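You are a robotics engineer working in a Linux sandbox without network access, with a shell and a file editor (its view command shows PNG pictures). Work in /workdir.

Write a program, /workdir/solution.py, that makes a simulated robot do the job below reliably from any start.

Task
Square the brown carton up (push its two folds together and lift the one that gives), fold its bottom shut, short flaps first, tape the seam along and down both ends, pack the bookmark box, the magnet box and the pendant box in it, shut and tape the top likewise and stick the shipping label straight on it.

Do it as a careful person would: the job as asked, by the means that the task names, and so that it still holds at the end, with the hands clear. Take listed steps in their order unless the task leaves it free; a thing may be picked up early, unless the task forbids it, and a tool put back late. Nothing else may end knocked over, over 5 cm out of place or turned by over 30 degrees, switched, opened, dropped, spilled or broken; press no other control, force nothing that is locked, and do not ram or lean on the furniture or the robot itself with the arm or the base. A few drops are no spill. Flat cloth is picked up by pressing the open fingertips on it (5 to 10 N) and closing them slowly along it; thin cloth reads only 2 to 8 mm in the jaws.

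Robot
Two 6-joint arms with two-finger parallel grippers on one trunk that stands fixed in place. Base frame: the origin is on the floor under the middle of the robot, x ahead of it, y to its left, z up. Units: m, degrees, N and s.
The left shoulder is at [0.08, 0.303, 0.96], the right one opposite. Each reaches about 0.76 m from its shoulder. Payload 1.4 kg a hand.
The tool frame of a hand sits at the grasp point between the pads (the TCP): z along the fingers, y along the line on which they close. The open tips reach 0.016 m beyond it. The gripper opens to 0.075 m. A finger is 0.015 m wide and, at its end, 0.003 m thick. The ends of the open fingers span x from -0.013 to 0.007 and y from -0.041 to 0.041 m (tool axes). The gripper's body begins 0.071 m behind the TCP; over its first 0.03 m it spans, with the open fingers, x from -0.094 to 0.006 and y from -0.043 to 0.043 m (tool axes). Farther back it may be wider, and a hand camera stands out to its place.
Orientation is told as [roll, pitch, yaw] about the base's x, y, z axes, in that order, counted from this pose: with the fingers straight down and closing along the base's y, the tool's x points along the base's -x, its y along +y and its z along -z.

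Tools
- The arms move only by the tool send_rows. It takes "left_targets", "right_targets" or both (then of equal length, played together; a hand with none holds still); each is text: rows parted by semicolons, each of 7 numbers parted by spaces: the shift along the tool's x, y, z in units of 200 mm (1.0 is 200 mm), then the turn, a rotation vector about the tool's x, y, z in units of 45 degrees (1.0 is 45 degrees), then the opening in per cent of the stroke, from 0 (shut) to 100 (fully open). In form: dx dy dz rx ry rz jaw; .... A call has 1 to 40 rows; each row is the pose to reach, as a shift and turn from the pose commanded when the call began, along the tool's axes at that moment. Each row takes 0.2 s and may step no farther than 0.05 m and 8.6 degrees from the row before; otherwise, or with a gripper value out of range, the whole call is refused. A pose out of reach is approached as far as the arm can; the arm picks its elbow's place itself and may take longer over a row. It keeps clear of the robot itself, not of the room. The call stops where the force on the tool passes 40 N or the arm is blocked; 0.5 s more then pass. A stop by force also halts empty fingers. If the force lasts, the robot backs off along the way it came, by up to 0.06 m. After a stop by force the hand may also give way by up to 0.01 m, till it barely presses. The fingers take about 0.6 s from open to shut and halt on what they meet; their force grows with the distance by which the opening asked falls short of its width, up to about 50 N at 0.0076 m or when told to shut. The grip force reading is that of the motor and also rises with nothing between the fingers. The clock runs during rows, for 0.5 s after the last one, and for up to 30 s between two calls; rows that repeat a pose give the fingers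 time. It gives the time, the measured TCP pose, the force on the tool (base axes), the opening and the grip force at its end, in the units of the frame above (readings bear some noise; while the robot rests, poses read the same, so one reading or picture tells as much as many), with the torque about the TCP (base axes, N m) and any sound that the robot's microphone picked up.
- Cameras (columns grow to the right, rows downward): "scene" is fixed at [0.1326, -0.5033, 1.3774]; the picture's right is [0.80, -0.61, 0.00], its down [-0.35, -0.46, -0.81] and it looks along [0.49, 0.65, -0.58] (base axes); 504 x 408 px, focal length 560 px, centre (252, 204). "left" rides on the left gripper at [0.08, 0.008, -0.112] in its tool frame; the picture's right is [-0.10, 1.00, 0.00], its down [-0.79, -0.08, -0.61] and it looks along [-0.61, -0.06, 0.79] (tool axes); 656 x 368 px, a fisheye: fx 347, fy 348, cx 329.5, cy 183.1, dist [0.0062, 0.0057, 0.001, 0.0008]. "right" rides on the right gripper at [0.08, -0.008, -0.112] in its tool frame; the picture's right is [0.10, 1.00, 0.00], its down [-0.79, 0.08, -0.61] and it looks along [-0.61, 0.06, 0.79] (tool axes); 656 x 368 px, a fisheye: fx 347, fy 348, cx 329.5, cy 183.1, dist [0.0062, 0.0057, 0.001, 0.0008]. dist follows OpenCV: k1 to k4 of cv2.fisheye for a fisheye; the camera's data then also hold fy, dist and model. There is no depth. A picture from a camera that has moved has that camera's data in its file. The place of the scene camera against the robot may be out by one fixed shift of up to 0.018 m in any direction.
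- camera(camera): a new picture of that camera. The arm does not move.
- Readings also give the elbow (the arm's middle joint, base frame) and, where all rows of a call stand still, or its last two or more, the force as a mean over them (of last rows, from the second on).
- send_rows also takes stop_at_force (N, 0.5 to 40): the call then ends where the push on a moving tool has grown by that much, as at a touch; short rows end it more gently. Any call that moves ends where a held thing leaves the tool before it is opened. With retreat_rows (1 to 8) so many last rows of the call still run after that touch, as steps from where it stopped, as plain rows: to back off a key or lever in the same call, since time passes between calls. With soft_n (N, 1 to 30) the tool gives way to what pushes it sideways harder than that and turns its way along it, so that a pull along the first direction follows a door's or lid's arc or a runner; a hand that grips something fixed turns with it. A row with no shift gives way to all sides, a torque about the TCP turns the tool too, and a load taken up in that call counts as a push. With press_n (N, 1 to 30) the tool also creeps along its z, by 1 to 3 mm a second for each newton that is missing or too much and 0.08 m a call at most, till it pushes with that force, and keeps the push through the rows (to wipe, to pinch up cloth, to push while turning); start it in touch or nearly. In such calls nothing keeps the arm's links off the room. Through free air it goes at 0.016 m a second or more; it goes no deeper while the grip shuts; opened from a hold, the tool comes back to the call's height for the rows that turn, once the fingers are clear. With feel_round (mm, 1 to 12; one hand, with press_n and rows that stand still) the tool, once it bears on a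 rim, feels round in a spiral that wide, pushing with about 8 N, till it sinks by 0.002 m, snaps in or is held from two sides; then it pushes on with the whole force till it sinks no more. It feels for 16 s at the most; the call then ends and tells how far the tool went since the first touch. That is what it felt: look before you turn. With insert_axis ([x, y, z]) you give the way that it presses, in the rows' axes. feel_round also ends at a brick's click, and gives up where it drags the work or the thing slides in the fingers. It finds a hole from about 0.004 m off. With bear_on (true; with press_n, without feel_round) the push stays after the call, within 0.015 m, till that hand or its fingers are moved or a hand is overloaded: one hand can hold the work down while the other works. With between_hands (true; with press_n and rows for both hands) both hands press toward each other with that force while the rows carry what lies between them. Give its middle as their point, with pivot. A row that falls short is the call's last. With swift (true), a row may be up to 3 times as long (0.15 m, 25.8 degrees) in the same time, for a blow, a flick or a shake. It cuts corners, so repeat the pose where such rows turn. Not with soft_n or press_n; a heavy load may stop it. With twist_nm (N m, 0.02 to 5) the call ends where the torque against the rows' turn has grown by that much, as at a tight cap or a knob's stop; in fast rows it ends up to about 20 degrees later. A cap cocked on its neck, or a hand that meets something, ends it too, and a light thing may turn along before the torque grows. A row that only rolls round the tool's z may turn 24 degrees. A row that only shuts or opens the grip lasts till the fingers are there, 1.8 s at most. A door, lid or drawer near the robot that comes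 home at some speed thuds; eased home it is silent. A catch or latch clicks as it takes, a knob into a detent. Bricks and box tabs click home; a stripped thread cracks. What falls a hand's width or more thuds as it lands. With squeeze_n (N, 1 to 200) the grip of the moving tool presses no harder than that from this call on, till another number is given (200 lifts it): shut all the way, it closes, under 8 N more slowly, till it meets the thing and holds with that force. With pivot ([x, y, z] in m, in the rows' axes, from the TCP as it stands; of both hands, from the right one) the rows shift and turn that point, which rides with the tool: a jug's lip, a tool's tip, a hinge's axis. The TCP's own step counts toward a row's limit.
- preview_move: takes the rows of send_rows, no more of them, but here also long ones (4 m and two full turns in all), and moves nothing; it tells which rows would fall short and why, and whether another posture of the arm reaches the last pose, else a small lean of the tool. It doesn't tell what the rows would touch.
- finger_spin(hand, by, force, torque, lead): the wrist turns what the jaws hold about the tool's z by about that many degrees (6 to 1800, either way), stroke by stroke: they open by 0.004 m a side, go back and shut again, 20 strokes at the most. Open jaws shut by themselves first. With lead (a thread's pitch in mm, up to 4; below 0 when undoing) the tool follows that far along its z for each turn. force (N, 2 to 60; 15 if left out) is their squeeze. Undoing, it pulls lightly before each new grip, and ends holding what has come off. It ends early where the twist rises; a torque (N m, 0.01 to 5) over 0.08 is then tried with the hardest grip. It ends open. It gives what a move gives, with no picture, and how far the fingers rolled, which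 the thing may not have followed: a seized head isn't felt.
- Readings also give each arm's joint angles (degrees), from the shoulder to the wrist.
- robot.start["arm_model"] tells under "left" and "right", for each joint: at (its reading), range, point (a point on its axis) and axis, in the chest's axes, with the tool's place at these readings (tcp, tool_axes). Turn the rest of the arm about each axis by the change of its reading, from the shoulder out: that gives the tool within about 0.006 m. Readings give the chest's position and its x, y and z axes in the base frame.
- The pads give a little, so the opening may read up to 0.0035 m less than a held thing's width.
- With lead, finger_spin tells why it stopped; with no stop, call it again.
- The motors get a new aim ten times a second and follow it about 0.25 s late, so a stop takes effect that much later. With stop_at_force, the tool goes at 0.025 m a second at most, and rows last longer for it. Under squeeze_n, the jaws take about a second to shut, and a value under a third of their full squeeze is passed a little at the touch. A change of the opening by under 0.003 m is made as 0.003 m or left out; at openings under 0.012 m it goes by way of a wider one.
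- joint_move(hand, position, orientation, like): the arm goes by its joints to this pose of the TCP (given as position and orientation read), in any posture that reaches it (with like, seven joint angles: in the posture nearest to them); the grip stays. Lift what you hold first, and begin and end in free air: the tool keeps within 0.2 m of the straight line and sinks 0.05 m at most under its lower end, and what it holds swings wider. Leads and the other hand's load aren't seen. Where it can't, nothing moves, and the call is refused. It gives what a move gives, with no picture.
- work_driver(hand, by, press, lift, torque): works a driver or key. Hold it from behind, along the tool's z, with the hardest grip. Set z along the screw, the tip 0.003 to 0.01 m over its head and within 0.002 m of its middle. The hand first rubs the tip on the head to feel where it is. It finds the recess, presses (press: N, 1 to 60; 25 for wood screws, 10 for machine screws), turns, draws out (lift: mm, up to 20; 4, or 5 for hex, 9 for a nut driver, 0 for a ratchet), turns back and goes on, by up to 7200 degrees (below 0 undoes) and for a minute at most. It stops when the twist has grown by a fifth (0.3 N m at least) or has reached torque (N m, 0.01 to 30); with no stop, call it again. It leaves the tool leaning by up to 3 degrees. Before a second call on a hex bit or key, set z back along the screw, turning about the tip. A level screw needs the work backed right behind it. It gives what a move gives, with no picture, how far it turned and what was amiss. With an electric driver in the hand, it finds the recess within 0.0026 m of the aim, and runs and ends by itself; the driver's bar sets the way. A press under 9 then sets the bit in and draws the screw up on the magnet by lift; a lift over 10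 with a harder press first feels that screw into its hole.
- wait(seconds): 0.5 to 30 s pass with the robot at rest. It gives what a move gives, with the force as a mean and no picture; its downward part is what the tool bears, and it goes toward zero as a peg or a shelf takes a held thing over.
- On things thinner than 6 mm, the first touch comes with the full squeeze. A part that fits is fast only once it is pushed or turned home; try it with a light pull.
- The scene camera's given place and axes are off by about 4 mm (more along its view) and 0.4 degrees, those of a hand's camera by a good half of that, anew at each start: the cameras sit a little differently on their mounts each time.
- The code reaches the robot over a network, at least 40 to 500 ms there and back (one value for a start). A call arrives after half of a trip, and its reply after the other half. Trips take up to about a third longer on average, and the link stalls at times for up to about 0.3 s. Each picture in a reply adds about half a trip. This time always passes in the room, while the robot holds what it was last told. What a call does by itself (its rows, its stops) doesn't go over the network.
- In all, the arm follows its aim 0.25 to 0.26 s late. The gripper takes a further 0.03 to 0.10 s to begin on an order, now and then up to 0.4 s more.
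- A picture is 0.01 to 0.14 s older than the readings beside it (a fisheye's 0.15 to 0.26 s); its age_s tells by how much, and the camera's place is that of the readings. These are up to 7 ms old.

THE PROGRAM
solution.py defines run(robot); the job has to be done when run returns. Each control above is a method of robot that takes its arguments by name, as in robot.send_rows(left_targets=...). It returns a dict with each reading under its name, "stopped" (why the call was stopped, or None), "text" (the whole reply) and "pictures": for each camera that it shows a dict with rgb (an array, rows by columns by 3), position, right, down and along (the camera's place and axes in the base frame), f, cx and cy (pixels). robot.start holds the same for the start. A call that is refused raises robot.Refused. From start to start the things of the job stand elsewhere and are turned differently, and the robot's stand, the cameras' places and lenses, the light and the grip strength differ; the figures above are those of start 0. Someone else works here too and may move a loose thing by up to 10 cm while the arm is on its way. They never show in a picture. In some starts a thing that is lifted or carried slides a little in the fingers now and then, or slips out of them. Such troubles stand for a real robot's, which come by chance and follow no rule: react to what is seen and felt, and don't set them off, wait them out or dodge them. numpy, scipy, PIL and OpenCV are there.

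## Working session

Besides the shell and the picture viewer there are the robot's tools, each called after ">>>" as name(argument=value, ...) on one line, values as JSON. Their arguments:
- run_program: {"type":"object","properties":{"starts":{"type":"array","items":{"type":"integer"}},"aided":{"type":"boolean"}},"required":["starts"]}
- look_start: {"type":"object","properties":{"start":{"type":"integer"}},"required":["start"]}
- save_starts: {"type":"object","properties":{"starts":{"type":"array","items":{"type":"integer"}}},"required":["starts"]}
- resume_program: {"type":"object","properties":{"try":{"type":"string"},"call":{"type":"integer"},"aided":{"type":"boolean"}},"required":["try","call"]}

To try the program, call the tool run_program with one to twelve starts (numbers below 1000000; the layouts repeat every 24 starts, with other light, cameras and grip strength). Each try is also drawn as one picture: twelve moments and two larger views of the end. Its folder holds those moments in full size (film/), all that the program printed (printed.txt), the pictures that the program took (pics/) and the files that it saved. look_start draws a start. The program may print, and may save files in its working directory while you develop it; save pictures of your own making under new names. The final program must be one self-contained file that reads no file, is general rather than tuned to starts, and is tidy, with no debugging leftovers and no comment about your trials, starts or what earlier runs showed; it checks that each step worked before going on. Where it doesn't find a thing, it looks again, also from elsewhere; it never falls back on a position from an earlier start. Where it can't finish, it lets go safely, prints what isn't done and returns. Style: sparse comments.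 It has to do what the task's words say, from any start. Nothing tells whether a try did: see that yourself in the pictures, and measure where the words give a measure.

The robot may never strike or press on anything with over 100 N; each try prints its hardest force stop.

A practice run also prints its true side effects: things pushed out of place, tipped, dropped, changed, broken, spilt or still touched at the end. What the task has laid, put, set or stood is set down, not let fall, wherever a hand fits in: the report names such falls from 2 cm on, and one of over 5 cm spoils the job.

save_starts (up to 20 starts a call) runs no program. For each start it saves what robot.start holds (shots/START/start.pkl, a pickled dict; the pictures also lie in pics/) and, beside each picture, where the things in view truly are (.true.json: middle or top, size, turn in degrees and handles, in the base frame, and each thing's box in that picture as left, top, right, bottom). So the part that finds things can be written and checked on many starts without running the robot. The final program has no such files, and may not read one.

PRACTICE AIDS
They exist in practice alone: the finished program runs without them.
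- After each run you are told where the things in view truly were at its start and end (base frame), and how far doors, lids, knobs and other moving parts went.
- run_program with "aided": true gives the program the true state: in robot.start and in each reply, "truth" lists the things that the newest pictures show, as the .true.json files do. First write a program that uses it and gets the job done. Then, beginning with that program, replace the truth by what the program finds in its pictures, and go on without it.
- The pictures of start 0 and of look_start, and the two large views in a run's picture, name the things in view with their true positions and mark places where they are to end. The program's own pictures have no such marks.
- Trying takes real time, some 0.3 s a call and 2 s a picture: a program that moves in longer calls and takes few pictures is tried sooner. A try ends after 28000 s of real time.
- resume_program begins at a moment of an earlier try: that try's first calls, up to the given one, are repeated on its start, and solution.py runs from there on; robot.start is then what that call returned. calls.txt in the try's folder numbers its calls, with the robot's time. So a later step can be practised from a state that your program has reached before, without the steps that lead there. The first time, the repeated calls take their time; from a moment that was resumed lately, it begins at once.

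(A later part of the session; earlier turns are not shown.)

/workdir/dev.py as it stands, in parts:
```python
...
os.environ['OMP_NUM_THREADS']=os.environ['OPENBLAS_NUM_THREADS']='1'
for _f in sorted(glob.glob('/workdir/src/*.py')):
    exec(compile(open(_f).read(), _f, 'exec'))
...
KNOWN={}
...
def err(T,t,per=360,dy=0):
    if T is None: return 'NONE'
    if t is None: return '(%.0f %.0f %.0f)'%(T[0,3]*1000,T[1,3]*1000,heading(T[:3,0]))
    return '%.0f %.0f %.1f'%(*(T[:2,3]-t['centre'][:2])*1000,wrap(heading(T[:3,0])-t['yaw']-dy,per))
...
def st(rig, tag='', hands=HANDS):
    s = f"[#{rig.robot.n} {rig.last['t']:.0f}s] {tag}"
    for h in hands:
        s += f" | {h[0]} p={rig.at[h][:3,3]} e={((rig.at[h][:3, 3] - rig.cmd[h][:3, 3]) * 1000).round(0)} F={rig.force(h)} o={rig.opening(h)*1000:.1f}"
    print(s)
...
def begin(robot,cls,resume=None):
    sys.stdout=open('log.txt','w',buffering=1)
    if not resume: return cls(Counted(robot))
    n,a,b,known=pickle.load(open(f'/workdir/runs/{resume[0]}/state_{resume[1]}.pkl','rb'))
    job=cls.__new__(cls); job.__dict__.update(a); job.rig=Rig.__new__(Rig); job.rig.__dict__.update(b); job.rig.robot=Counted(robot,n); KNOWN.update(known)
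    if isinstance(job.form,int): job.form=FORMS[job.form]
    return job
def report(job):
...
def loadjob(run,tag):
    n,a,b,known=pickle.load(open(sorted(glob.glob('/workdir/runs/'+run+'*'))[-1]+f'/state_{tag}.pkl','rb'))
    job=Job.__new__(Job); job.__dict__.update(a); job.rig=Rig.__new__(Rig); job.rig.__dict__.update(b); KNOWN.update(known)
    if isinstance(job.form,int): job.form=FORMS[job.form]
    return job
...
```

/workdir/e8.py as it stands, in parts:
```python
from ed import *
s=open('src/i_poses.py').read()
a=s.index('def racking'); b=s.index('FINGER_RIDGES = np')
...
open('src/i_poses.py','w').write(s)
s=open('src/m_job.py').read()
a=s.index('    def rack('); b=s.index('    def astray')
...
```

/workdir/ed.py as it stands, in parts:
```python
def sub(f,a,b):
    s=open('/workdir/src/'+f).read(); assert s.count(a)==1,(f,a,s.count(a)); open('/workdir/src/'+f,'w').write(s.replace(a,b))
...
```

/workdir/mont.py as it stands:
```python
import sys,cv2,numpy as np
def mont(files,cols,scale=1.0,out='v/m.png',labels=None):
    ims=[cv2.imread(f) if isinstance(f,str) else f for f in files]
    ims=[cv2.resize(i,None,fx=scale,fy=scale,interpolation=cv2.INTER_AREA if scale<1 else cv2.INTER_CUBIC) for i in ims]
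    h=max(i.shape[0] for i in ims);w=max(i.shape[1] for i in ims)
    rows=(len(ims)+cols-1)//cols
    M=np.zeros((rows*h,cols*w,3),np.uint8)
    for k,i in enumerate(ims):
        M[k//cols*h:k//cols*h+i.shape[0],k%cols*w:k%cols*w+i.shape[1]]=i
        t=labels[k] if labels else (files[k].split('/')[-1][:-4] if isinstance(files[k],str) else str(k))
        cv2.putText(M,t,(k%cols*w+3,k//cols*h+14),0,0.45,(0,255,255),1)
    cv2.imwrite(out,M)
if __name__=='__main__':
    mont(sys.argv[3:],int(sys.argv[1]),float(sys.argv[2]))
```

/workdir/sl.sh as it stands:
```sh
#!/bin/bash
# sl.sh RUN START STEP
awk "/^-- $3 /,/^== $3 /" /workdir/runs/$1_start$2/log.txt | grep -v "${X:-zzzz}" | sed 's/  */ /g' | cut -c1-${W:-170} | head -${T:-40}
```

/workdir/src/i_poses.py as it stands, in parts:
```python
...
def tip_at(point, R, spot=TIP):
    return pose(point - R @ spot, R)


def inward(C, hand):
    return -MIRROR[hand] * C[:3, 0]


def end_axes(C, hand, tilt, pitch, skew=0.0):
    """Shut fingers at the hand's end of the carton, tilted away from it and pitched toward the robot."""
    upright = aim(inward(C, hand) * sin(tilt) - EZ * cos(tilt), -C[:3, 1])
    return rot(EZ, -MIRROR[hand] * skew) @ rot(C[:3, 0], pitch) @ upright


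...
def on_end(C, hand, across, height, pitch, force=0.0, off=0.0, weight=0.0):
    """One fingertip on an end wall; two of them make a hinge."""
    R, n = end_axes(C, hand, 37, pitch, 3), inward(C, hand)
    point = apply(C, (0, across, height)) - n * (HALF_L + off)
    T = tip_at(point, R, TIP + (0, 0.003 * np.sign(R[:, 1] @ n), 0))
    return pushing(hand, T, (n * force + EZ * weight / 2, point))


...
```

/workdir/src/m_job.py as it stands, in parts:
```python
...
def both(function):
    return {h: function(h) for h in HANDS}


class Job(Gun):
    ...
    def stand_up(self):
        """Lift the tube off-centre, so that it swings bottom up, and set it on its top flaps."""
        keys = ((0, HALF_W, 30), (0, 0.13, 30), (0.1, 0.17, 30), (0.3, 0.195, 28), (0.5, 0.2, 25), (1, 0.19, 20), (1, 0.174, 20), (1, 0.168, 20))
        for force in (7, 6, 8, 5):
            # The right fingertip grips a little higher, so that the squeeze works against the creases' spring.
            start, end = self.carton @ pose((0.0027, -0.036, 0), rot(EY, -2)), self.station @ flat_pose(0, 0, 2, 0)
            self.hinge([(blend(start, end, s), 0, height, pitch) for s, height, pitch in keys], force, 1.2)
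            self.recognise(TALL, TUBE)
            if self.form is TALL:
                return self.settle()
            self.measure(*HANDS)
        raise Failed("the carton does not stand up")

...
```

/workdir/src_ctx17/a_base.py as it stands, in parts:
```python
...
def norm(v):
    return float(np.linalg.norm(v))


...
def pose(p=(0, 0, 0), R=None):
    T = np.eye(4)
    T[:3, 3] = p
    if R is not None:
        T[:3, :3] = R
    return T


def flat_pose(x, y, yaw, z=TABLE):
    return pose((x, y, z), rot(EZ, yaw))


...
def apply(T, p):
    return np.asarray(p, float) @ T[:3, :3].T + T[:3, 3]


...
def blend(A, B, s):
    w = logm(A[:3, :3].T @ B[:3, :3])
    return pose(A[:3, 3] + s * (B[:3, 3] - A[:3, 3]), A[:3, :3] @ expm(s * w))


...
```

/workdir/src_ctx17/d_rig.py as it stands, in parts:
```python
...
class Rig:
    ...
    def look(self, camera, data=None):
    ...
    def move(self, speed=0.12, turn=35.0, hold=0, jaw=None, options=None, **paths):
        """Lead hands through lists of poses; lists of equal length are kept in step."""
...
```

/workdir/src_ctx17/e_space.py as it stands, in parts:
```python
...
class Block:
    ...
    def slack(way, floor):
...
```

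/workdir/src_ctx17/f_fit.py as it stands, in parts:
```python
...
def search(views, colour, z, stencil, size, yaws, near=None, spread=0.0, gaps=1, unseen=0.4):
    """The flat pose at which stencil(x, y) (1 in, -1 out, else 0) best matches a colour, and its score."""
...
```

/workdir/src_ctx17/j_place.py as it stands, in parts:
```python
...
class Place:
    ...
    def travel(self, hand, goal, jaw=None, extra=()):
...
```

```bash
cd /workdir && grep -h -A3 "squeezed" runs/09[345]_start*/log.txt | grep -c top; for f in runs/09[345]_start*/log.txt; do awk '/^-- 3 /,/^== 3 /' $f | grep "squeezed\| top " | sed 's/  */ /g; s/o=0.0//g' | head -2 | cut -c1-170 | sed "s|^|$(echo $f | cut -c6-16) |"; done | tail -44
cat > solution.py <<'E'
import sys; sys.path.insert(0,'/workdir')
from dev import *
def run(robot):
    job=begin(robot,Job,('095_start58','2')); rig=job.rig
    keys = ((0, HALF_W, 30),(0,0.085,30),(0,0.095,30),(0,0.105,30),(0,0.115,30), (0, 0.13, 30),(0.05,0.15,30), (0.1, 0.17, 30), (0.3, 0.195, 28), (0.5, 0.2, 25))
    start, end = job.carton @ pose((0.0027, -0.036, 0), rot(EY, -2)), job.station @ flat_pose(0, 0, 2, 0)
    for h in HANDS: job.travel(h,on_end(start,h,0,HALF_W,30,off=0.025),jaw=0.0)
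    def show(t):
        st(rig,t); rig.look('left'); rig.look('right'); rig.look('scene'); report(job)
    show('before')
    rig.move(speed=0.04, hold=2, **both(lambda h: [on_end(start,h,0,HALF_W,30, off=0.002), on_end(start,h,0,HALF_W,30, 7)]))
    show('sq')
    for s,z,p in keys[1:]:
        rig.move(speed=0.06,hold=2,**both(lambda h:on_end(blend(start,end,s),h,0,z,p,7,0,1.2))); show(str(z))
E
```

```text
37
094_start54 [#157 259s] squeezed | l p=[0.414 0.015 0.827] e=[ -4. 13. -12.] F=[-2.8 7.5 2.2]  | r p=[ 0.464 -0.221 0.83 ] e=[ 7. -12. -7.] F=[ 2. -6.4 -0.1] 
094_start54 [#159 262s] top | l p=[0.434 0.012 0.95 ] e=[ -3. 14. -12.] F=[-3.7 6.6 -1.8]  | r p=[ 0.468 -0.229 0.951] e=[ 7. -11. -7.] F=[-1.7 -5.2 -1.4] 
094_start57 [#159 260s] squeezed | l p=[ 0.485 -0.091 0.826] e=[ 4. 15. -10.] F=[ 1.3 6.4 -0.1]  | r p=[ 0.461 -0.334 0.829] e=[ 4. -13. -7.] F=[ 0.8 -8.2 0.2] 
094_start57 [#161 263s] top | l p=[ 0.468 -0.053 0.947] e=[ 3. 14. -13.] F=[2.4 3.3 0.5]  | r p=[ 0.46 -0.296 0.952] e=[ 4. -13. -7.] F=[-0.9 -4.6 0.9] 
094_start62 [#172 287s] squeezed | l p=[ 0.361 -0.047 0.826] e=[ 1. 14. -11.] F=[0.9 7.5 1.2]  | r p=[ 0.333 -0.289 0.832] e=[ 3. -11. -5.] F=[ 0.6 -8.3 0.2] 
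094_start62 [#174 290s] top | l p=[ 0.386 -0.03 0.949] e=[ 2. 14. -13.] F=[-2.7 6.3 -1.2]  | r p=[ 0.377 -0.275 0.952] e=[ 4. -12. -7.] F=[-1.8 -3.9 -1.3] 
094_start63 [#198 340s] squeezed | l p=[ 0.354 -0.033 0.826] e=[ -5. 17. -16.] F=[-2.5 7.9 0.1]  | r p=[ 0.404 -0.271 0.831] e=[ 9. -12. -6.] F=[-0.7 -5.8 -0.4] 
094_start63 [#200 343s] top | l p=[ 0.386 -0.018 0.95 ] e=[ -2. 15. -14.] F=[-2.5 6.5 -1.1]  | r p=[ 0.417 -0.26 0.952] e=[ 8. -12. -7.] F=[-0.8 -4.8 -1.7] 
094_start64 [#189 356s] squeezed | l p=[ 0.445 -0.002 0.825] e=[ 2. 12. -8.] F=[0. 4.9 0.4]  | r p=[ 0.415 -0.244 0.833] e=[ 2. -11. -4.] F=[ 0. -6.3 0.2] 
094_start64 [#191 359s] top | l p=[ 0.431 -0.003 0.949] e=[ 1. 12. -11.] F=[ 1.7 3.6 -1.1]  | r p=[ 0.422 -0.248 0.952] e=[ 4. -13. -7.] F=[-1.9 -5.2 -1.3] 
094_start65 [#211 361s] squeezed | l p=[ 0.403 -0.045 0.827] e=[ -1. 14. -11.] F=[-2.7 8.6 0.8]  | r p=[ 0.404 -0.291 0.83 ] e=[ 6. -15. -7.] F=[ 0.4 -5. 1. ] 
094_start65 [#213 364s] top | l p=[ 0.411 -0.024 0.95 ] e=[ -0. 14. -11.] F=[-2.2 6.5 0. ]  | r p=[ 0.417 -0.27 0.952] e=[ 6. -14. -7.] F=[-1.4 -5.1 -0.6] 
094_start66 [#164 319s] squeezed | l p=[ 0.375 -0.036 0.829] e=[ -6. 15. -14.] F=[-3.6 6.9 1.1]  | r p=[ 0.443 -0.266 0.833] e=[ 9. -12. -4.] F=[ 3.3 -7.1 0.3] 
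094_start66 [#166 322s] top | l p=[ 0.399 -0.034 0.965] e=[ 0. -1. 1.] F=[-2.3 0.4 -0.7]  | r p=[ 0.429 -0.246 0.959] e=[-0. -0. -0.] F=[ 1.6 -0.4 -0.4] 
094_start71 [#153 262s] squeezed | l p=[ 0.411 -0.058 0.827] e=[ -1. 15. -12.] F=[-0.7 6.4 0.1]  | r p=[ 0.426 -0.301 0.832] e=[ 6. -13. -5.] F=[-0.2 -5. 0.1] 
094_start71 [#155 265s] top | l p=[ 0.415 -0.031 0.948] e=[ -0. 14. -15.] F=[-0.6 4.8 -1.4]  | r p=[ 0.429 -0.274 0.952] e=[ 7. -12. -7.] F=[ 3.2 -5.7 0.3] 
095_start54 [#161 268s] squeezed | l p=[0.411 0.018 0.826] e=[ -5. 13. -14.] F=[-3.6 7.6 1.8]  | r p=[ 0.466 -0.218 0.83 ] e=[ 7. -12. -7.] F=[ 2.6 -7. 1. ] 
095_start54 [#163 271s] top | l p=[0.429 0.007 0.95 ] e=[ -4. 14. -12.] F=[-2.1 5.8 -1.3]  | r p=[ 0.472 -0.232 0.951] e=[ 7. -11. -8.] F=[-1.7 -4.2 -1.1] 
095_start55 [#160 257s] squeezed | l p=[ 0.401 -0.02 0.826] e=[ -7. 16. -17.] F=[-3.8 7.7 0.9]  | r p=[ 0.493 -0.247 0.83 ] e=[ 11. -15. -8.] F=[ 2.8 -6.7 0.3] 
095_start55 [#162 261s] top | l p=[ 0.409 -0.009 0.95 ] e=[ -3. 17. -14.] F=[-4.2 7.5 -1.4]  | r p=[ 0.46 -0.249 0.951] e=[ 8. -14. -8.] F=[ 4. -7.1 0. ] 
095_start58 [#161 258s] squeezed | l p=[ 0.448 -0.024 0.828] e=[ -3. 14. -11.] F=[-2.3 6.6 -0.5]  | r p=[ 0.484 -0.264 0.831] e=[ 7. -13. -6.] F=[ 0.5 -5.6 -0.6] 
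095_start58 [#163 262s] top | l p=[ 0.435 -0.028 0.962] e=[ 1. 0. -0.] F=[-1.3 -0.6 -1.2]  | r p=[ 0.452 -0.244 0.959] e=[ 1. -1. -0.] F=[ 2. 0. -1.2] 
095_start71 [#152 258s] squeezed | l p=[ 0.411 -0.063 0.828] e=[ -0. 15. -11.] F=[-1. 7.5 -0.3]  | r p=[ 0.427 -0.305 0.832] e=[ 7. -13. -5.] F=[ 0.7 -6.3 -0.3] 
095_start71 [#154 261s] top | l p=[ 0.415 -0.033 0.948] e=[ -0. 14. -14.] F=[-0.7 5.1 -1.9]  | r p=[ 0.428 -0.277 0.953] e=[ 6. -12. -6.] F=[-1. -5.2 0.2] 
```

>>> resume_program(try="095_start58", call=158, aided=true)

```text
start 58: the program ran to its end; ended at 276 s after 45 calls; force stops 0; side effects: order right is still touched; order left bottom is still touched; picture: runs/096_start58/film.png
truly, at the start (base frame, m): brown carton middle [0.495, -0.102, 0.742], turned -81.0 degrees; bookmark box middle [0.375, 0.253, 0.751], turned 161.0 degrees; brown carton inside top [0.451, -0.109, 0.818], turned -81.0 degrees; magnet box middle [0.38, 0.098, 0.755], turned -7.0 degrees; pendant box middle [0.673, -0.086, 0.757], turned -177.0 degrees; shipping label middle [0.54, 0.227, 0.815], turned -113.0 degrees; label feeder middle [0.564, 0.217, 0.777], turned -113.0 degrees; brown carton left bottom flap middle [0.405, -0.081, 0.748], turned to 0.0 degrees (shut 90.0, open 0.0); brown carton left wall middle [0.489, -0.067, 0.748], turned to 2.0 degrees (shut 90.0, open 0.0); brown carton front bottom flap middle [0.407, -0.116, 0.742], turned to 0.0 degrees (shut 90.0, open 0.0); brown carton left top flap middle [0.573, -0.053, 0.748], turned to 0.0 degrees (shut 90.0, open 0.0); brown carton right bottom flap middle [0.442, -0.298, 0.744], turned to -0.0 degrees (shut 90.0, open 0.0); red tape gun middle [0.507, -0.419, 0.769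], turned -7.0 degrees; brown carton back bottom flap middle [0.432, -0.264, 0.751], turned to 0.0 degrees (shut 90.0, open 0.0); brown carton front top flap middle [0.583, -0.087, 0.742], turned to 0.0 degrees (shut 90.0, open 0.0); brown carton back wall middle [0.52, -0.25, 0.751], turned to 178.0 degrees (shut 90.0, open 0.0)
truly, at the end (base frame, m): brown carton middle [0.419, -0.15, 0.843], turned -99.0 degrees; bookmark box middle [0.375, 0.253, 0.751], turned 161.0 degrees; magnet box middle [0.38, 0.098, 0.755], turned -7.0 degrees; pendant box middle [0.351, -0.337, 0.757], turned 91.0 degrees; shipping label middle [0.54, 0.227, 0.815], turned -113.0 degrees; brown carton left bottom flap middle [0.409, -0.038, 0.984], turned to 0.0 degrees (shut 90.0, open 0.0); brown carton left wall middle [0.479, -0.035, 0.936], turned to 115.8 degrees (shut 90.0, open 0.0); brown carton right bottom flap middle [0.376, -0.25, 0.923], turned to 0.0 degrees (shut 90.0, open 0.0); brown carton right wall middle [0.446, -0.247, 0.875], turned to 115.8 degrees (shut 90.0, open 0.0); brown carton back bottom flap middle [0.432, -0.135, 1.019], turned to 0.0 degrees (shut 90.0, open 0.0); brown carton back wall middle [0.505, -0.132, 0.968], turned to 64.2 degrees (shut 90.0, open 0.0); brown carton left top flap middle [0.548, -0.031, 0.888], turned to -0.0 degrees (shut 90.0, open 0.0); brown carton right top flap middle [0.516, -0.244, 0.826], turned to 0.0 degrees (shut 90.0, open 0.0); brown carton front bottom flap middle [0.346, -0.154, 0.893], turned to 0.0 degrees (shut 90.0, open 0.0); brown carton back top flap middle [0.578, -0.128, 0.918], turned to 0.0 degrees (shut 90.0, open 0.0); brown carton front top flap middle [0.493, -0.147, 0.792], turned to 0.5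 degrees (shut 90.0, open 0.0)
truly, parts that move: brown carton left bottom flap turns from 90 (shut) to 0 (open) degrees: 0 at the start, 0 to 0 on the way, 0 at the end; brown carton left wall turns from 90 (shut) to 0 (open) degrees: 2 at the start, 2 to 135 on the way, 115.8 at the end; brown carton front bottom flap turns from 90 (shut) to 0 (open) degrees: 0 at the start, 0 to 0 on the way, 0 at the end; brown carton left top flap turns from 90 (shut) to 0 (open) degrees: 0 at the start, 0 to 0 on the way, -0 at the end; brown carton right bottom flap turns from 90 (shut) to 0 (open) degrees: -0 at the start, -0 to -0 on the way, 0 at the end; brown carton back bottom flap turns from 90 (shut) to 0 (open) degrees: 0 at the start, 0 to 0 on the way, 0 at the end; brown carton front top flap turns from 90 (shut) to 0 (open) degrees: 0 at the start, 0 to 0.5 on the way, 0.5 at the end; brown carton back wall turns from 90 (shut) to 0 (open) degrees: 178 at the start, 45 to 178 on the way, 64.2 at the end
```

```bash
cd /workdir && sed 's/  */ /g; s/o=0.0//g; s/| b .*//' runs/096_start58/log.txt | cut -c1-170; ls runs/096_start58/pics | grep png | tr '\n' ' '; python3 mont.py 3 0.8 $(ls runs/096_start58/pics/*.png | sed -n '4,6p;16,18p;25,27p')
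```

```text
[#160 256s] before | l p=[0.444 0.006 0.821] e=[-1. 2. -0.] F=[-1.2 0.5 0.7]  | r p=[ 0.491 -0.292 0.833] e=[-0. -0. 2.] F=[-1.7 0.2 0.8] 
 carton true-in-frame [ 1. -10. 79.] yaw -0.3 z-axis [0. 0. 1.] lW=92 
[#164 259s] sq | l p=[ 0.448 -0.024 0.828] e=[ -3. 14. -11.] F=[-2.5 6.8 1.8]  | r p=[ 0.485 -0.263 0.832] e=[ 7. -12. -5.] F=[-0.4 -6.1 -0.2] 
 carton true-in-frame [ 3. -11. 79.] yaw -0.3 z-axis [0. 0. 1.] lW=91 
[#168 261s] 0.085 | l p=[ 0.448 -0.024 0.832] e=[ -4. 15. -15.] F=[ 1.2 4.2 -2.4]  | r p=[ 0.486 -0.263 0.837] e=[ 8. -13. -7.] F=[ 2.6 -6.1 -1.4] 
 carton true-in-frame [ 3. -10. 81.] yaw -0.5 z-axis [ 0.01 -0.01 1. ] lW=92 
[#172 262s] 0.095 | l p=[ 0.449 -0.024 0.843] e=[ -4. 14. -15.] F=[-0.9 4.7 -2.5]  | r p=[ 0.486 -0.263 0.847] e=[ 8. -13. -8.] F=[ 1.4 -6. -0.9] 
 carton true-in-frame [ 3. -10. 87.] yaw -0.5 z-axis [ 0.05 -0.01 1. ] lW=92 
[#176 264s] 0.105 | l p=[ 0.449 -0.024 0.852] e=[ -3. 15. -15.] F=[-0.1 5.7 -2.5]  | r p=[ 0.486 -0.263 0.856] e=[ 8. -13. -8.] F=[ 0.6 -4.8 -1.9] 
 carton true-in-frame [ 3. -11. 95.] yaw -0.8 z-axis [ 0.11 -0.01 0.99] lW=93 
[#180 266s] 0.115 | l p=[ 0.449 -0.023 0.862] e=[ -3. 15. -15.] F=[-0.8 4.8 -1.9]  | r p=[ 0.486 -0.262 0.866] e=[ 8. -13. -8.] F=[ 1.8 -5.2 -2. ] 
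 carton true-in-frame [ 3. -11. 101.] yaw -1.0 z-axis [ 0.16 -0.01 0.99] lW=94 
[#184 268s] 0.13 | l p=[ 0.449 -0.024 0.878] e=[ -3. 13. -14.] F=[-1. 5.4 -2.1]  | r p=[ 0.486 -0.262 0.882] e=[ 8. -14. -8.] F=[ 0.2 -3.9 -0.9] 
 carton true-in-frame [ 4. -13. 113.] yaw -1.8 z-axis [ 0.25 -0.01 0.97] lW=96 
[#188 269s] 0.15 | l p=[ 0.447 -0.021 0.897] e=[ -2. 14. -15.] F=[-1.9 5.5 -2.5]  | r p=[ 0.482 -0.26 0.901] e=[ 7. -12. -8.] F=[ 0.3 -4.3 -1.3] 
 carton true-in-frame [ 2. -17. 126.] yaw -2.8 z-axis [0.39 0.01 0.92] lW=97 
[#192 271s] 0.17 | l p=[ 0.447 -0.02 0.918] e=[ -0. 14. -14.] F=[ 0.1 4.8 -1.3]  | r p=[ 0.478 -0.259 0.923] e=[ 6. -12. -6.] F=[ 2.9 -5.7 -0.5] 
 carton true-in-frame [ 1. -24. 139.] yaw -4.6 z-axis [0.56 0.02 0.83] lW=98 
[#196 273s] 0.195 | l p=[ 0.441 -0.023 0.949] e=[ 0. 8. -8.] F=[-0.4 1.8 -1.2]  | r p=[ 0.464 -0.254 0.947] e=[ 2. -9. -7.] F=[ 0.4 -2.7 -1.6] 
 carton true-in-frame [ -0. -38. 162.] yaw -14.8 z-axis [ 0.64 -0.21 0.74] lW=112 
[#200 275s] 0.2 | l p=[ 0.434 -0.022 0.956] e=[-0. 5. -6.] F=[-0.6 1.2 -1.3]  | r p=[ 0.452 -0.248 0.955] e=[ 2. -5. -3.] F=[ 0.2 -1.9 -1.1] 
 carton true-in-frame [ -3. -50. 165.] yaw -17.9 z-axis [ 0.55 -0.31 0.77] lW=116 
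189_scene.png 192_left.png 193_right.png 194_scene.png 196_left.png 197_right.png 198_scene.png 200_left.png 201_right.png 202_scene.png 204_left.png 205_right.png 206_scene.png 208_left.png 209_right.png 210_scene.png 212_left.png 213_right.png 214_scene.png 216_left.png 217_right.png 218_scene.png 220_left.png 221_right.png 222_scene.png 224_left.png 225_right.png 226_scene.png 228_left.png 229_right.png 230_scene.png 232_left.png 233_right.png 234_scene.png 
```

View /workdir/v/m.png

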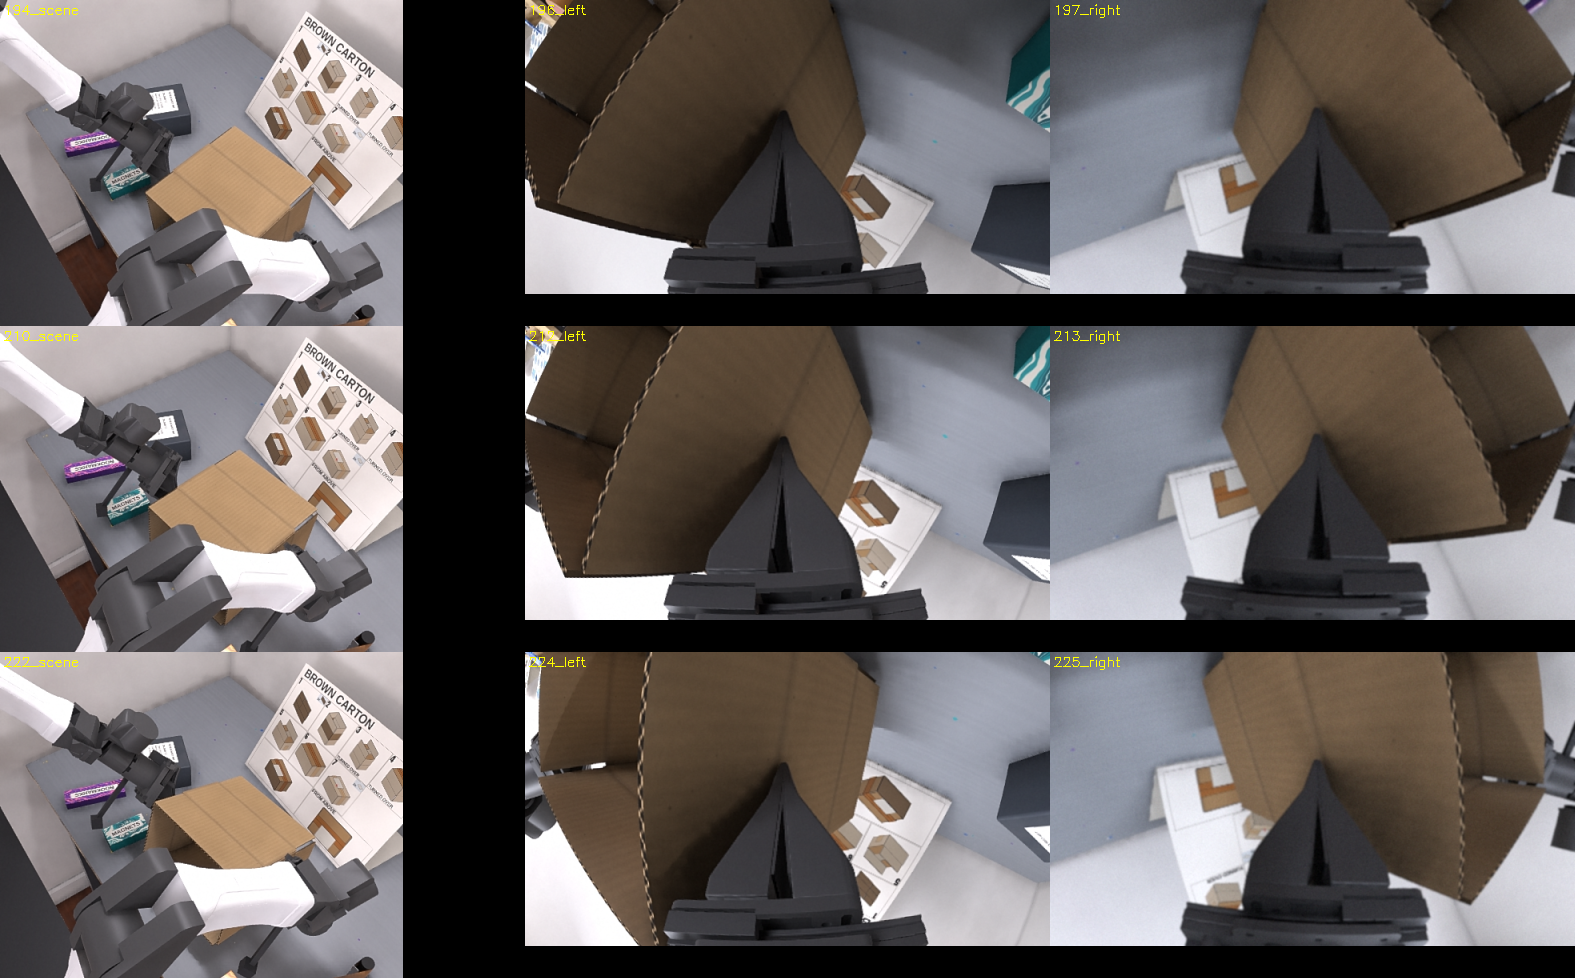

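```bash
cd /workdir && ls runs/096_start58/pics | head -8; python3 -c "
from dev import *
j=loadjob('095_start58','2'); print(KNOWN['left wall']); print(KNOWN['right wall']); print(KNOWN['back wall']); print(KNOWN['brown carton'])
for h in HANDS:
    T=on_end(np.eye(4),h,-0.036,HALF_W,30)
    print(h,[apply(T,(x,y,0.016)).round(4) for x in (-0.013,0.007) for y in (-0.003,0.003)])
"; sed -n '/^def pushing/,/^$/p' src/*.py
```

```text
189_scene.json
189_scene.png
192_left.json
192_left.png
193_right.json
193_right.png
194_scene.json
194_scene.png
{'name': 'brown carton left wall', 'centre': [0.485, -0.029, 0.819], 'moves': 'turns', 'axis': [-0.99, -0.15, 0.0], 'pivot': [0.485, -0.027, 0.894], 'now': 92.5, 'shut_open': [90.0, 0.0]}
{'name': 'brown carton right wall', 'centre': [0.519, -0.25, 0.819], 'moves': 'turns', 'axis': [-0.99, -0.15, 0.0], 'pivot': [0.519, -0.252, 0.743], 'now': 92.5, 'shut_open': [90.0, 0.0]}
{'name': 'brown carton back wall', 'centre': [0.501, -0.136, 0.895], 'moves': 'turns', 'axis': [-0.99, -0.15, 0.0], 'pivot': [0.518, -0.245, 0.893], 'now': 87.5, 'shut_open': [90.0, 0.0]}
{'name': 'brown carton', 'centre': [0.502, -0.143, 0.742], 'size': [0.22, 0.101, 0.004], 'yaw': -81.0, 'tilt': 0, 'foot_top_z': [0.74, 0.743]}
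left [array([-0.114, -0.027,  0.084]), array([-0.119, -0.026,  0.08 ]), array([-0.113, -0.045,  0.073]), array([-0.118, -0.043,  0.07 ])]
right [array([ 0.119, -0.026,  0.08 ]), array([ 0.114, -0.027,  0.084]), array([ 0.118, -0.043,  0.07 ]), array([ 0.113, -0.045,  0.073])]
def pushing(hand, T, *loads):
    """The pose to ask for so that the soft arm stays at T while it exerts each (force, point)."""
    wrench = np.zeros(6)
    for load in loads:
        force, point = load if isinstance(load, tuple) else (load, T[:3, 3])
        wrench += np.r_[force, np.cross(point - T[:3, 3], force)]
    q = solve_arm(hand, T)[0]
    give = np.degrees(jacobian(hand, q).T @ wrench / STIFFNESS)
    return arm_frames(hand, q + give)[-1] @ inv(arm_frames(hand, q)[-1]) @ T
# ---------------------------------------------------------------- cameras
```

```bash
cd /workdir && cat > su.py <<'E'
import glob,re,numpy as np,sys
for f in sorted(glob.glob('runs/*_start*/log.txt')):
    if int(f[5:8])<int(sys.argv[1]): continue
    t=open(f).read()
    m=re.search(r'(?s)-- 3 .*?(?:== 3|\Z)',t)
    if not m: continue
    felt=re.findall(r"felt (\{.*\})",t)
    fe=[eval(x) for x in felt]; fe=[x for x in fe if len(x)==2]
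    pre=re.findall(r'lW=(\d+)',t[:m.start()])
    L=m[0].splitlines()
    for i,l in enumerate(L):
        if 'squeezed' in l and i+2<len(L) and ' top ' in L[i+2]:
            P=lambda l:[np.array(x.split(),float) for x in re.findall(r'p=\[(.*?)\]',l)]
            hd=lambda p:np.degrees(np.arctan2(*(p[1]-p[0])[[1,0]]))
            a,b=P(l),P(L[i+2]); yaw=float(re.search(r'yaw (\S+)',L[i+1])[1]); z=np.array(re.search(r'z-axis \[(.*?)\]',L[i+1])[1].split(),float)
            rel=yaw-(hd(b)-hd(a)); al=np.degrees(np.arccos(z[2])); nxt=re.findall(r'lW=(\d+)','\n'.join(L[i+3:]))
            print(f[5:16],'felt %5.1f %5.1f'%(fe[-1]['left'][0]*1e3,fe[-1]['right'][0]*1e3) if fe else '','dz %.0f'%((a[1]-a[0])[2]*1e3),'tilt %.0f rel yaw %5.1f d %3.0f'%(al,rel,-np.radians(rel)*224/max(.3,np.sin(np.radians(al)))),'lW',pre[-1] if pre else '',re.search(r'lW=(\d+)',L[i+1])[1],nxt[0] if nxt else '','span %.0f'%(np.linalg.norm(b[1]-b[0])*1e3))
E
python3 su.py 73
```

```text
087_start54 felt  -3.4  -3.1 dz 4 tilt 63 rel yaw  -7.1 d  31 lW 93 103 93 span 239
087_start55 felt   0.1  -4.2 dz 2 tilt 95 rel yaw  -2.6 d  10 lW 93 94 96 span 246
087_start59 felt   0.3  -1.5 dz 6 tilt 85 rel yaw  -2.0 d   8 lW 93 93 92 span 246
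087_start60 felt  -1.7  -2.0 dz 6 tilt 50 rel yaw  -7.3 d  37 lW 93 106 93 span 238
087_start60 felt  -1.7  -2.0 dz 11 tilt 84 rel yaw  -1.1 d   4 lW 93 95 95 span 244
087_start61 felt  -3.9  -2.4 dz 5 tilt 84 rel yaw  -3.0 d  12 lW 93 90 90 span 241
087_start73 felt  -1.3  -0.4 dz 5 tilt 0 rel yaw  -6.3 d  82 lW 92 92 92 span 222
087_start73 felt  -1.3  -0.4 dz 4 tilt 85 rel yaw  -2.7 d  11 lW 92 90 90 span 247
094_start54 felt  -4.1  -4.2 dz 3 tilt 79 rel yaw  -1.3 d   5 lW 93 90 88 span 243
094_start57 felt  -7.8   0.6 dz 3 tilt 96 rel yaw   2.7 d -11 lW 92 87 67 span 243
094_start62 felt  -4.4  -1.7 dz 6 tilt 103 rel yaw  -1.0 d   4 lW 92 92 92 span 245
094_start63 felt  -1.8  -1.0 dz 5 tilt 103 rel yaw  -3.0 d  12 lW 92 90 91 span 244
094_start64 felt  -3.2  -0.7 dz 8 tilt 87 rel yaw  -3.4 d  13 lW 92 90 91 span 245
094_start65 felt  -0.2  -2.4 dz 3 tilt 102 rel yaw  -1.7 d   7 lW 93 91 91 span 246
094_start66 felt  -4.2  -8.8 dz 6 tilt 0 rel yaw  -3.5 d  45 lW 93 92 92 span 225
094_start66 felt  -4.2  -8.8 dz 6 tilt 85 rel yaw  -2.9 d  11 lW 93 92 92 span 240
094_start71 felt  -0.5  -1.6 dz 5 tilt 98 rel yaw  -2.6 d  10 lW 93 91 92 span 243
095_start54 felt  -3.6  -2.9 dz 4 tilt 92 rel yaw  -1.5 d   6 lW 93 91 94 span 243
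095_start55 felt   0.8  -5.3 dz 4 tilt 106 rel yaw  -2.3 d  10 lW 93 92 94 span 245
095_start58 felt  -2.3  -4.7 dz 3 tilt 0 rel yaw   3.7 d -49 lW 92 92 92 span 217
095_start58 felt  -2.3  -4.7 dz 2 tilt 0 rel yaw   2.8 d -37 lW 92 92 92 span 221
095_start58 felt  -2.3  -4.7 dz 4 tilt 0 rel yaw   5.6 d -72 lW 92 92 92 span 212
095_start58 felt  -2.3  -4.7 dz 2 tilt 8 rel yaw  -0.7 d   9 lW 92 90 76 span 224
095_start71 felt  -0.2  -1.0 dz 4 tilt 102 rel yaw  -2.2 d   9 lW 93 91 92 span 244
```

```bash
cd /workdir; grep -n "HAND_BALLS\|STIFFNESS =" src/*.py | head; cat > t1.py <<'E'
from dev import *
import dev
j=loadjob('095_start58','2')
def oe(C, hand, across, height, pitch, skew, tilt, off=0.0):
    R, n = end_axes(C, hand, tilt, pitch, skew), inward(C, hand)
    point = apply(C, (0, across, height)) - n * (HALF_L + off)
    return tip_at(point, R, TIP + (0, 0.003 * np.sign(R[:, 1] @ n), 0))
for C in [flat_pose(.39,-.13,-89),flat_pose(.35,-.17,-96),flat_pose(.38,-.15,-78),flat_pose(.47,-.21,-96),flat_pose(.45,-.13,-68)]:
  for h in HANDS:
    print(err(C,None),h,[[round(j.slack(h,[oe(C,h,0,z,p,s,t,0.025)],BODY)*1000) for z,p in((0.078,30),(0.17,20))] for s,t in ((-8,37),(3,37),(8,37),(8,40))])
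for s,t in ((-8,37),(3,37),(8,37),(8,40)):
    T=oe(np.eye(4),'right',0,0,30,s,t)
    print(s,t,[(apply(T,(x,y,z))-(HALF_L,0,0)).round(3) for x,z in ((-0.094,-0.071),(0.006,-0.071),(0.1,-0.12)) for y in ((0.043,) if x<0.05 else (0.02,))])
E
python3 t1.py
```

```text
src/b_arm.py:10:STIFFNESS = vec(300, 300, 300, 13.6, 13.6, 12)
(390 -130 -89) left [[58, 60], [58, 61], [59, 61], [58, 61]]
(390 -130 -89) right [[58, 59], [60, 61], [60, 61], [60, 61]]
(350 -170 -96) left [[57, 59], [56, 60], [49, 60], [51, 60]]
(350 -170 -96) right [[18, 61], [4, 62], [0, 62], [1, 62]]
(380 -150 -78) left [[28, 61], [17, 62], [13, 62], [14, 62]]
(380 -150 -78) right [[54, 32], [57, 55], [58, 59], [57, 58]]
(470 -210 -96) left [[45, 43], [48, 48], [48, 50], [48, 50]]
(470 -210 -96) right [[52, 43], [55, 56], [56, 57], [56, 57]]
(450 -130 -68) left [[58, 61], [58, 61], [58, 61], [58, 61]]
(450 -130 -68) right [[40, -33], [46, 16], [48, 31], [47, 24]]
-8 37 [array([0.016, 0.035, 0.127]), array([ 0.028, -0.051,  0.077]), array([ 0.088, -0.138,  0.051])]
3 37 [array([0.022, 0.031, 0.127]), array([ 0.018, -0.056,  0.077]), array([ 0.06 , -0.152,  0.051])]
8 37 [array([0.025, 0.029, 0.127]), array([ 0.013, -0.057,  0.077]), array([ 0.047, -0.157,  0.051])]
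8 40 [array([0.03 , 0.029, 0.125]), array([ 0.018, -0.057,  0.075]), array([ 0.053, -0.156,  0.048])]
```

```bash
cd /workdir && cp -r src src_ctx18 && python3 - <<'E'
from ed import *
sub('i_poses.py','end_axes(C, hand, 37, pitch, 3)','end_axes(C, hand, 40, pitch, 8)')
sub('m_job.py','for force in (7, 6, 8, 5):','for force, slant in ((7, 2), (6, 0), (5, 3), (5, -1), (8, 1)):')
sub('m_job.py','pose((0.0027, -0.036, 0), rot(EY, -2)), self.station @ flat_pose(0, 0, 2, 0)','pose((HALF_W * sin(slant), -0.036, 0), rot(EY, -slant))\n            end = self.station @ flat_pose(0, 0, slant, 0)')
sub('m_job.py','start, end = self.carton @ pose((HALF_W','start = self.carton @ pose((HALF_W')
E
grep -n "on_end(" src/*.py | grep -v "m_job\|def on_end"; ./go.sh 095 2 3 58
```

```text
src/i_poses.py:72:    T = on_end(E @ pose(s * 0.11 * vec(cos(shear) - 1, sin(shear), 0)), hand, s * 0.035, 0.115, 22, off=off)
src/j_place.py:191:        near = on_end(self.carton, hand, -0.02, self.form.height + 0.03, 20, off=0.05)
095_start58 call 158
```

>>> resume_program(try="095_start58", call=158, aided=true)

```text
start 58: the program ran to its end; ended at 320 s after 47 calls; force stops 0; side effects: none; picture: runs/097_start58/film.png
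truly, at the start (base frame, m): brown carton middle [0.495, -0.102, 0.742], turned -81.0 degrees; bookmark box middle [0.375, 0.253, 0.751], turned 161.0 degrees; brown carton inside top [0.451, -0.109, 0.818], turned -81.0 degrees; magnet box middle [0.38, 0.098, 0.755], turned -7.0 degrees; pendant box middle [0.673, -0.086, 0.757], turned -177.0 degrees; shipping label middle [0.54, 0.227, 0.815], turned -113.0 degrees; label feeder middle [0.564, 0.217, 0.777], turned -113.0 degrees; brown carton left bottom flap middle [0.405, -0.081, 0.748], turned to 0.0 degrees (shut 90.0, open 0.0); brown carton left wall middle [0.489, -0.067, 0.748], turned to 2.0 degrees (shut 90.0, open 0.0); brown carton front bottom flap middle [0.407, -0.116, 0.742], turned to 0.0 degrees (shut 90.0, open 0.0); brown carton left top flap middle [0.573, -0.053, 0.748], turned to 0.0 degrees (shut 90.0, open 0.0); brown carton right bottom flap middle [0.442, -0.298, 0.744], turned to -0.0 degrees (shut 90.0, open 0.0); red tape gun middle [0.507, -0.419, 0.769], turned -7.0 degrees; brown carton back bottom flap middle [0.432, -0.264, 0.751], turned to 0.0 degrees (shut 90.0, open 0.0); brown carton front top flap middle [0.583, -0.087, 0.742], turned to 0.0 degrees (shut 90.0, open 0.0); brown carton back wall middle [0.52, -0.25, 0.751], turned to 178.0 degrees (shut 90.0, open 0.0)
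truly, at the end (base frame, m): brown carton middle [0.46, -0.125, 0.892], turned -44.0 degrees; bookmark box middle [0.375, 0.253, 0.751], turned 161.0 degrees; magnet box middle [0.38, 0.098, 0.755], turned -7.0 degrees; pendant box middle [0.351, -0.337, 0.757], turned 91.0 degrees; shipping label middle [0.54, 0.227, 0.815], turned -113.0 degrees; brown carton front top flap middle [0.398, -0.188, 0.892], turned to 1.2 degrees (shut 90.0, open 0.0); brown carton left top flap middle [0.332, -0.118, 0.817], turned to 0.0 degrees (shut 90.0, open 0.0); brown carton left wall middle [0.391, -0.057, 0.817], turned to 78.3 degrees (shut 90.0, open 0.0); brown carton right top flap middle [0.492, -0.274, 0.818], turned to 0.0 degrees (shut 90.0, open 0.0); brown carton right wall middle [0.551, -0.213, 0.817], turned to 78.3 degrees (shut 90.0, open 0.0); brown carton front bottom flap middle [0.522, -0.061, 0.891], turned to 1.4 degrees (shut 90.0, open 0.0); brown carton back top flap middle [0.42, -0.209, 0.743], turned to 1.2 degrees (shut 90.0, open 0.0); brown carton left bottom flap middle [0.451, 0.004, 0.817], turned to 0.4 degrees (shut 90.0, open 0.0); red tape gun middle [0.446, -0.503, 0.769], turned 39.0 degrees; brown carton back wall middle [0.482, -0.146, 0.742], turned to 101.7 degrees (shut 90.0, open 0.0); brown carton right bottom flap middle [0.61, -0.153, 0.818], turned to 0.1 degrees (shut 90.0, open 0.0)
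truly, parts that move: brown carton left bottom flap turns from 90 (shut) to 0 (open) degrees: 0 at the start, 0 to 0.4 on the way, 0.4 at the end; brown carton left wall turns from 90 (shut) to 0 (open) degrees: 2 at the start, 2 to 114.3 on the way, 78.3 at the end; brown carton front bottom flap turns from 90 (shut) to 0 (open) degrees: 0 at the start, 0 to 1.4 on the way, 1.4 at the end; brown carton left top flap turns from 90 (shut) to 0 (open) degrees: 0 at the start, 0 to 0 on the way, 0 at the end; brown carton right bottom flap turns from 90 (shut) to 0 (open) degrees: -0 at the start, -0 to 0.1 on the way, 0.1 at the end; brown carton back bottom flap turns from 90 (shut) to 0 (open) degrees: 0 at the start, 0 to 0.8 on the way, 0.8 at the end; brown carton front top flap turns from 90 (shut) to 0 (open) degrees: 0 at the start, 0 to 1.2 on the way, 1.2 at the end; brown carton back wall turns from 90 (shut) to 0 (open) degrees: 178 at the start, 65.7 to 178 on the way, 101.7 at the end
```

```bash
cd /workdir && python3 su.py 97; ./sl.sh 097 58 3 | sed 's/| b .*//' | grep -v "fit\|merit"; echo; X="roll \[" T=200 W=200 ./sl.sh 095 54 5 | tail -36
```

```text
097_start58  dz 3 tilt 26 rel yaw  -2.4 d  21 lW  114 92 span 226
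097_start58  dz -4 tilt 117 rel yaw   2.5 d -11 lW  76 78 span 243
-- 3 standing it bottom up 03:07:09
 pitches [[30, 30, 30, 28, 25, 20, 20, 20], [30, 30, 30, 28, 25, 20, 20, 20]]
[#161 259s] squeezed | l p=[ 0.448 -0.023 0.827] e=[ -2. 15. -12.] F=[-1.3 6.8 1.2] o=0.0 | r p=[ 0.484 -0.263 0.83 ] e=[ 7. -12. -6.] F=[ 1.4 -6.4 0.2] o=0.0
 carton true-in-frame [ 2. -41. 143.] yaw -6.1 z-axis [ 0.36 -0.22 0.9 ] lW=114 
[#163 262s] top | l p=[ 0.433 -0.022 0.956] e=[ 0. 5. -6.] F=[ 0.2 1.4 -0.7] o=0.0 | r p=[ 0.452 -0.247 0.955] e=[ 3. -3. -3.] F=[ 0.3 -1.4 -1.7] o=0.0
 carton true-in-frame [ 2. -11. 79.] yaw -0.8 z-axis [-0. 0. 1.] lW=92 
 pitches [[30, 30, 30, 28, 25, 20, 20, 20], [30, 30, 30, 28, 25, 20, 20, 20]]
[#181 289s] squeezed | l p=[ 0.411 -0.019 0.831] e=[-2. 11. -9.] F=[-2.8 6.1 2.7] o=0.0 | r p=[ 0.442 -0.261 0.827] e=[ 6. -10. -5.] F=[-0.6 -5. 0.1] o=0.0
 carton true-in-frame [ -3. -73. 155.] yaw -1.0 z-axis [ 0.88 0.13 -0.45] lW=76 
[#183 292s] top | l p=[ 0.416 -0.014 0.952] e=[-1. 11. -9.] F=[-0.6 3.9 -0.3] o=0.0 | r p=[ 0.432 -0.256 0.948] e=[ 4. -10. -7.] F=[ 0.5 -4.5 -1.5] o=0.0
 carton true-in-frame [-21. -10. 77.] yaw -1.0 z-axis [ 0. 0. -1.] lW=78 
Traceback (most recent call last):
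 File "/workdir/dev.py", line 94, in devrun
 File "/workdir/src/m_job.py", line 528, in attempt
 File "/workdir/src/m_job.py", line 222, in stand_up
 File "/workdir/src/m_job.py", line 204, in hinge
 File "/workdir/src/m_job.py", line 4, in both
 File "/workdir/src/m_job.py", line 204, in <lambda>

 fit left [ 6.3 -2.2 1.6 0. -0.8] 0.67
 fit right [-8.3 -2.6 -0.4 -0. 0.2] 1.03
 fit left [ 3.7 2.5 0.2 0. -0.9] 0.72
 steadying (0.046400000000000004, 80) [ -0.02 -0.051 -20.039 52.165 -40.399]
 !#445 {'heard': 'thud', 'stopped in row 9 (right hand)': 'the held thing left the tool; the commanded pose is now the measured one', 'stopped': 'stopped in row 9 (right hand): the held thing left the
 SLIPPED gun [ 0.568 -0.482 1.018]
 gun NONE (296 -657 -126) [0. 1.] [344. 0.] [0.42 0. ]
 gun NONE (417 -656 -57) [ 0. -1.] [578. 0.] [0.52 0. ]
 gun NONE (364 -731 -144) [0. 1.] [0. 0.] [0. 0.]
 gun NONE (540 -632 -4) [0. 1.] [0. 0.] [0. 0.]
 gun NONE (393 -734 -128) [0. 1.] [0. 0.] [0. 0.]
 gun NONE (393 -734 -128) [0. 1.] [0. 0.] [0. 0.]
 gun NONE (393 -734 -128) [0. 1.] [0. 0.] [0. 0.]
 gun NONE (419 -548 -54) [0. 1.] [282. 270.] [0.67 0.28]
 gun NONE (467 -678 102) [1. 0.] [ 0. 1240.] [0. 0.68]
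 gun NONE (467 -678 102) [1. 0.] [ 0. 1240.] [0. 0.68]
 gun NONE (467 -678 102) [1. 0.] [ 0. 1240.] [0. 0.68]
 gun NONE (467 -678 102) [1. 0.] [ 0. 1240.] [0. 0.68]
orkdir/src/l_gun.py", line 292, in tape
 File "/workdir/src/l_gun.py", line 235, in first_half
 File "/workdir/src/j_place.py", line 96, in travel
 File "/workdir/src/d_rig.py", line 129, in move
 File "/workdir/src/d_rig.py", line 99, in play
 File "/workdir/src/d_rig.py", line 47, in check_grips
dev.Slipped: the right hand has lost its load

During handling of the above exception, another exception occurred:

Traceback (most recent call last):
 File "/workdir/dev.py", line 94, in devrun
 File "/workdir/src/m_job.py", line 530, in attempt
 File "/workdir/src/m_job.py", line 520, in recover
 File "/workdir/src/j_place.py", line 172, in hunt
dev.Failed: the tape gun is not to be seen
[#475 756s] END | l p=[0.529 0.319 0.904] e=[-1. -2. -1.] F=[ 0.9 -0.3 0.5] o=0.0 | r p=[ 0.369 -0.278 1.035] e=[2. 1. 1.] F=[ 2.4 -0.1 1.2] o=0.0
 carton true-in-frame [ 7. -4. 126.] yaw -1.6 z-axis [0.99 0.11 0. ] kb=53 fb=53 lb=89 lW=88 rb=89 | b -9 13 1.3 | m -9 10 0.9 | p -2 11 1.0 | gun NONE
```

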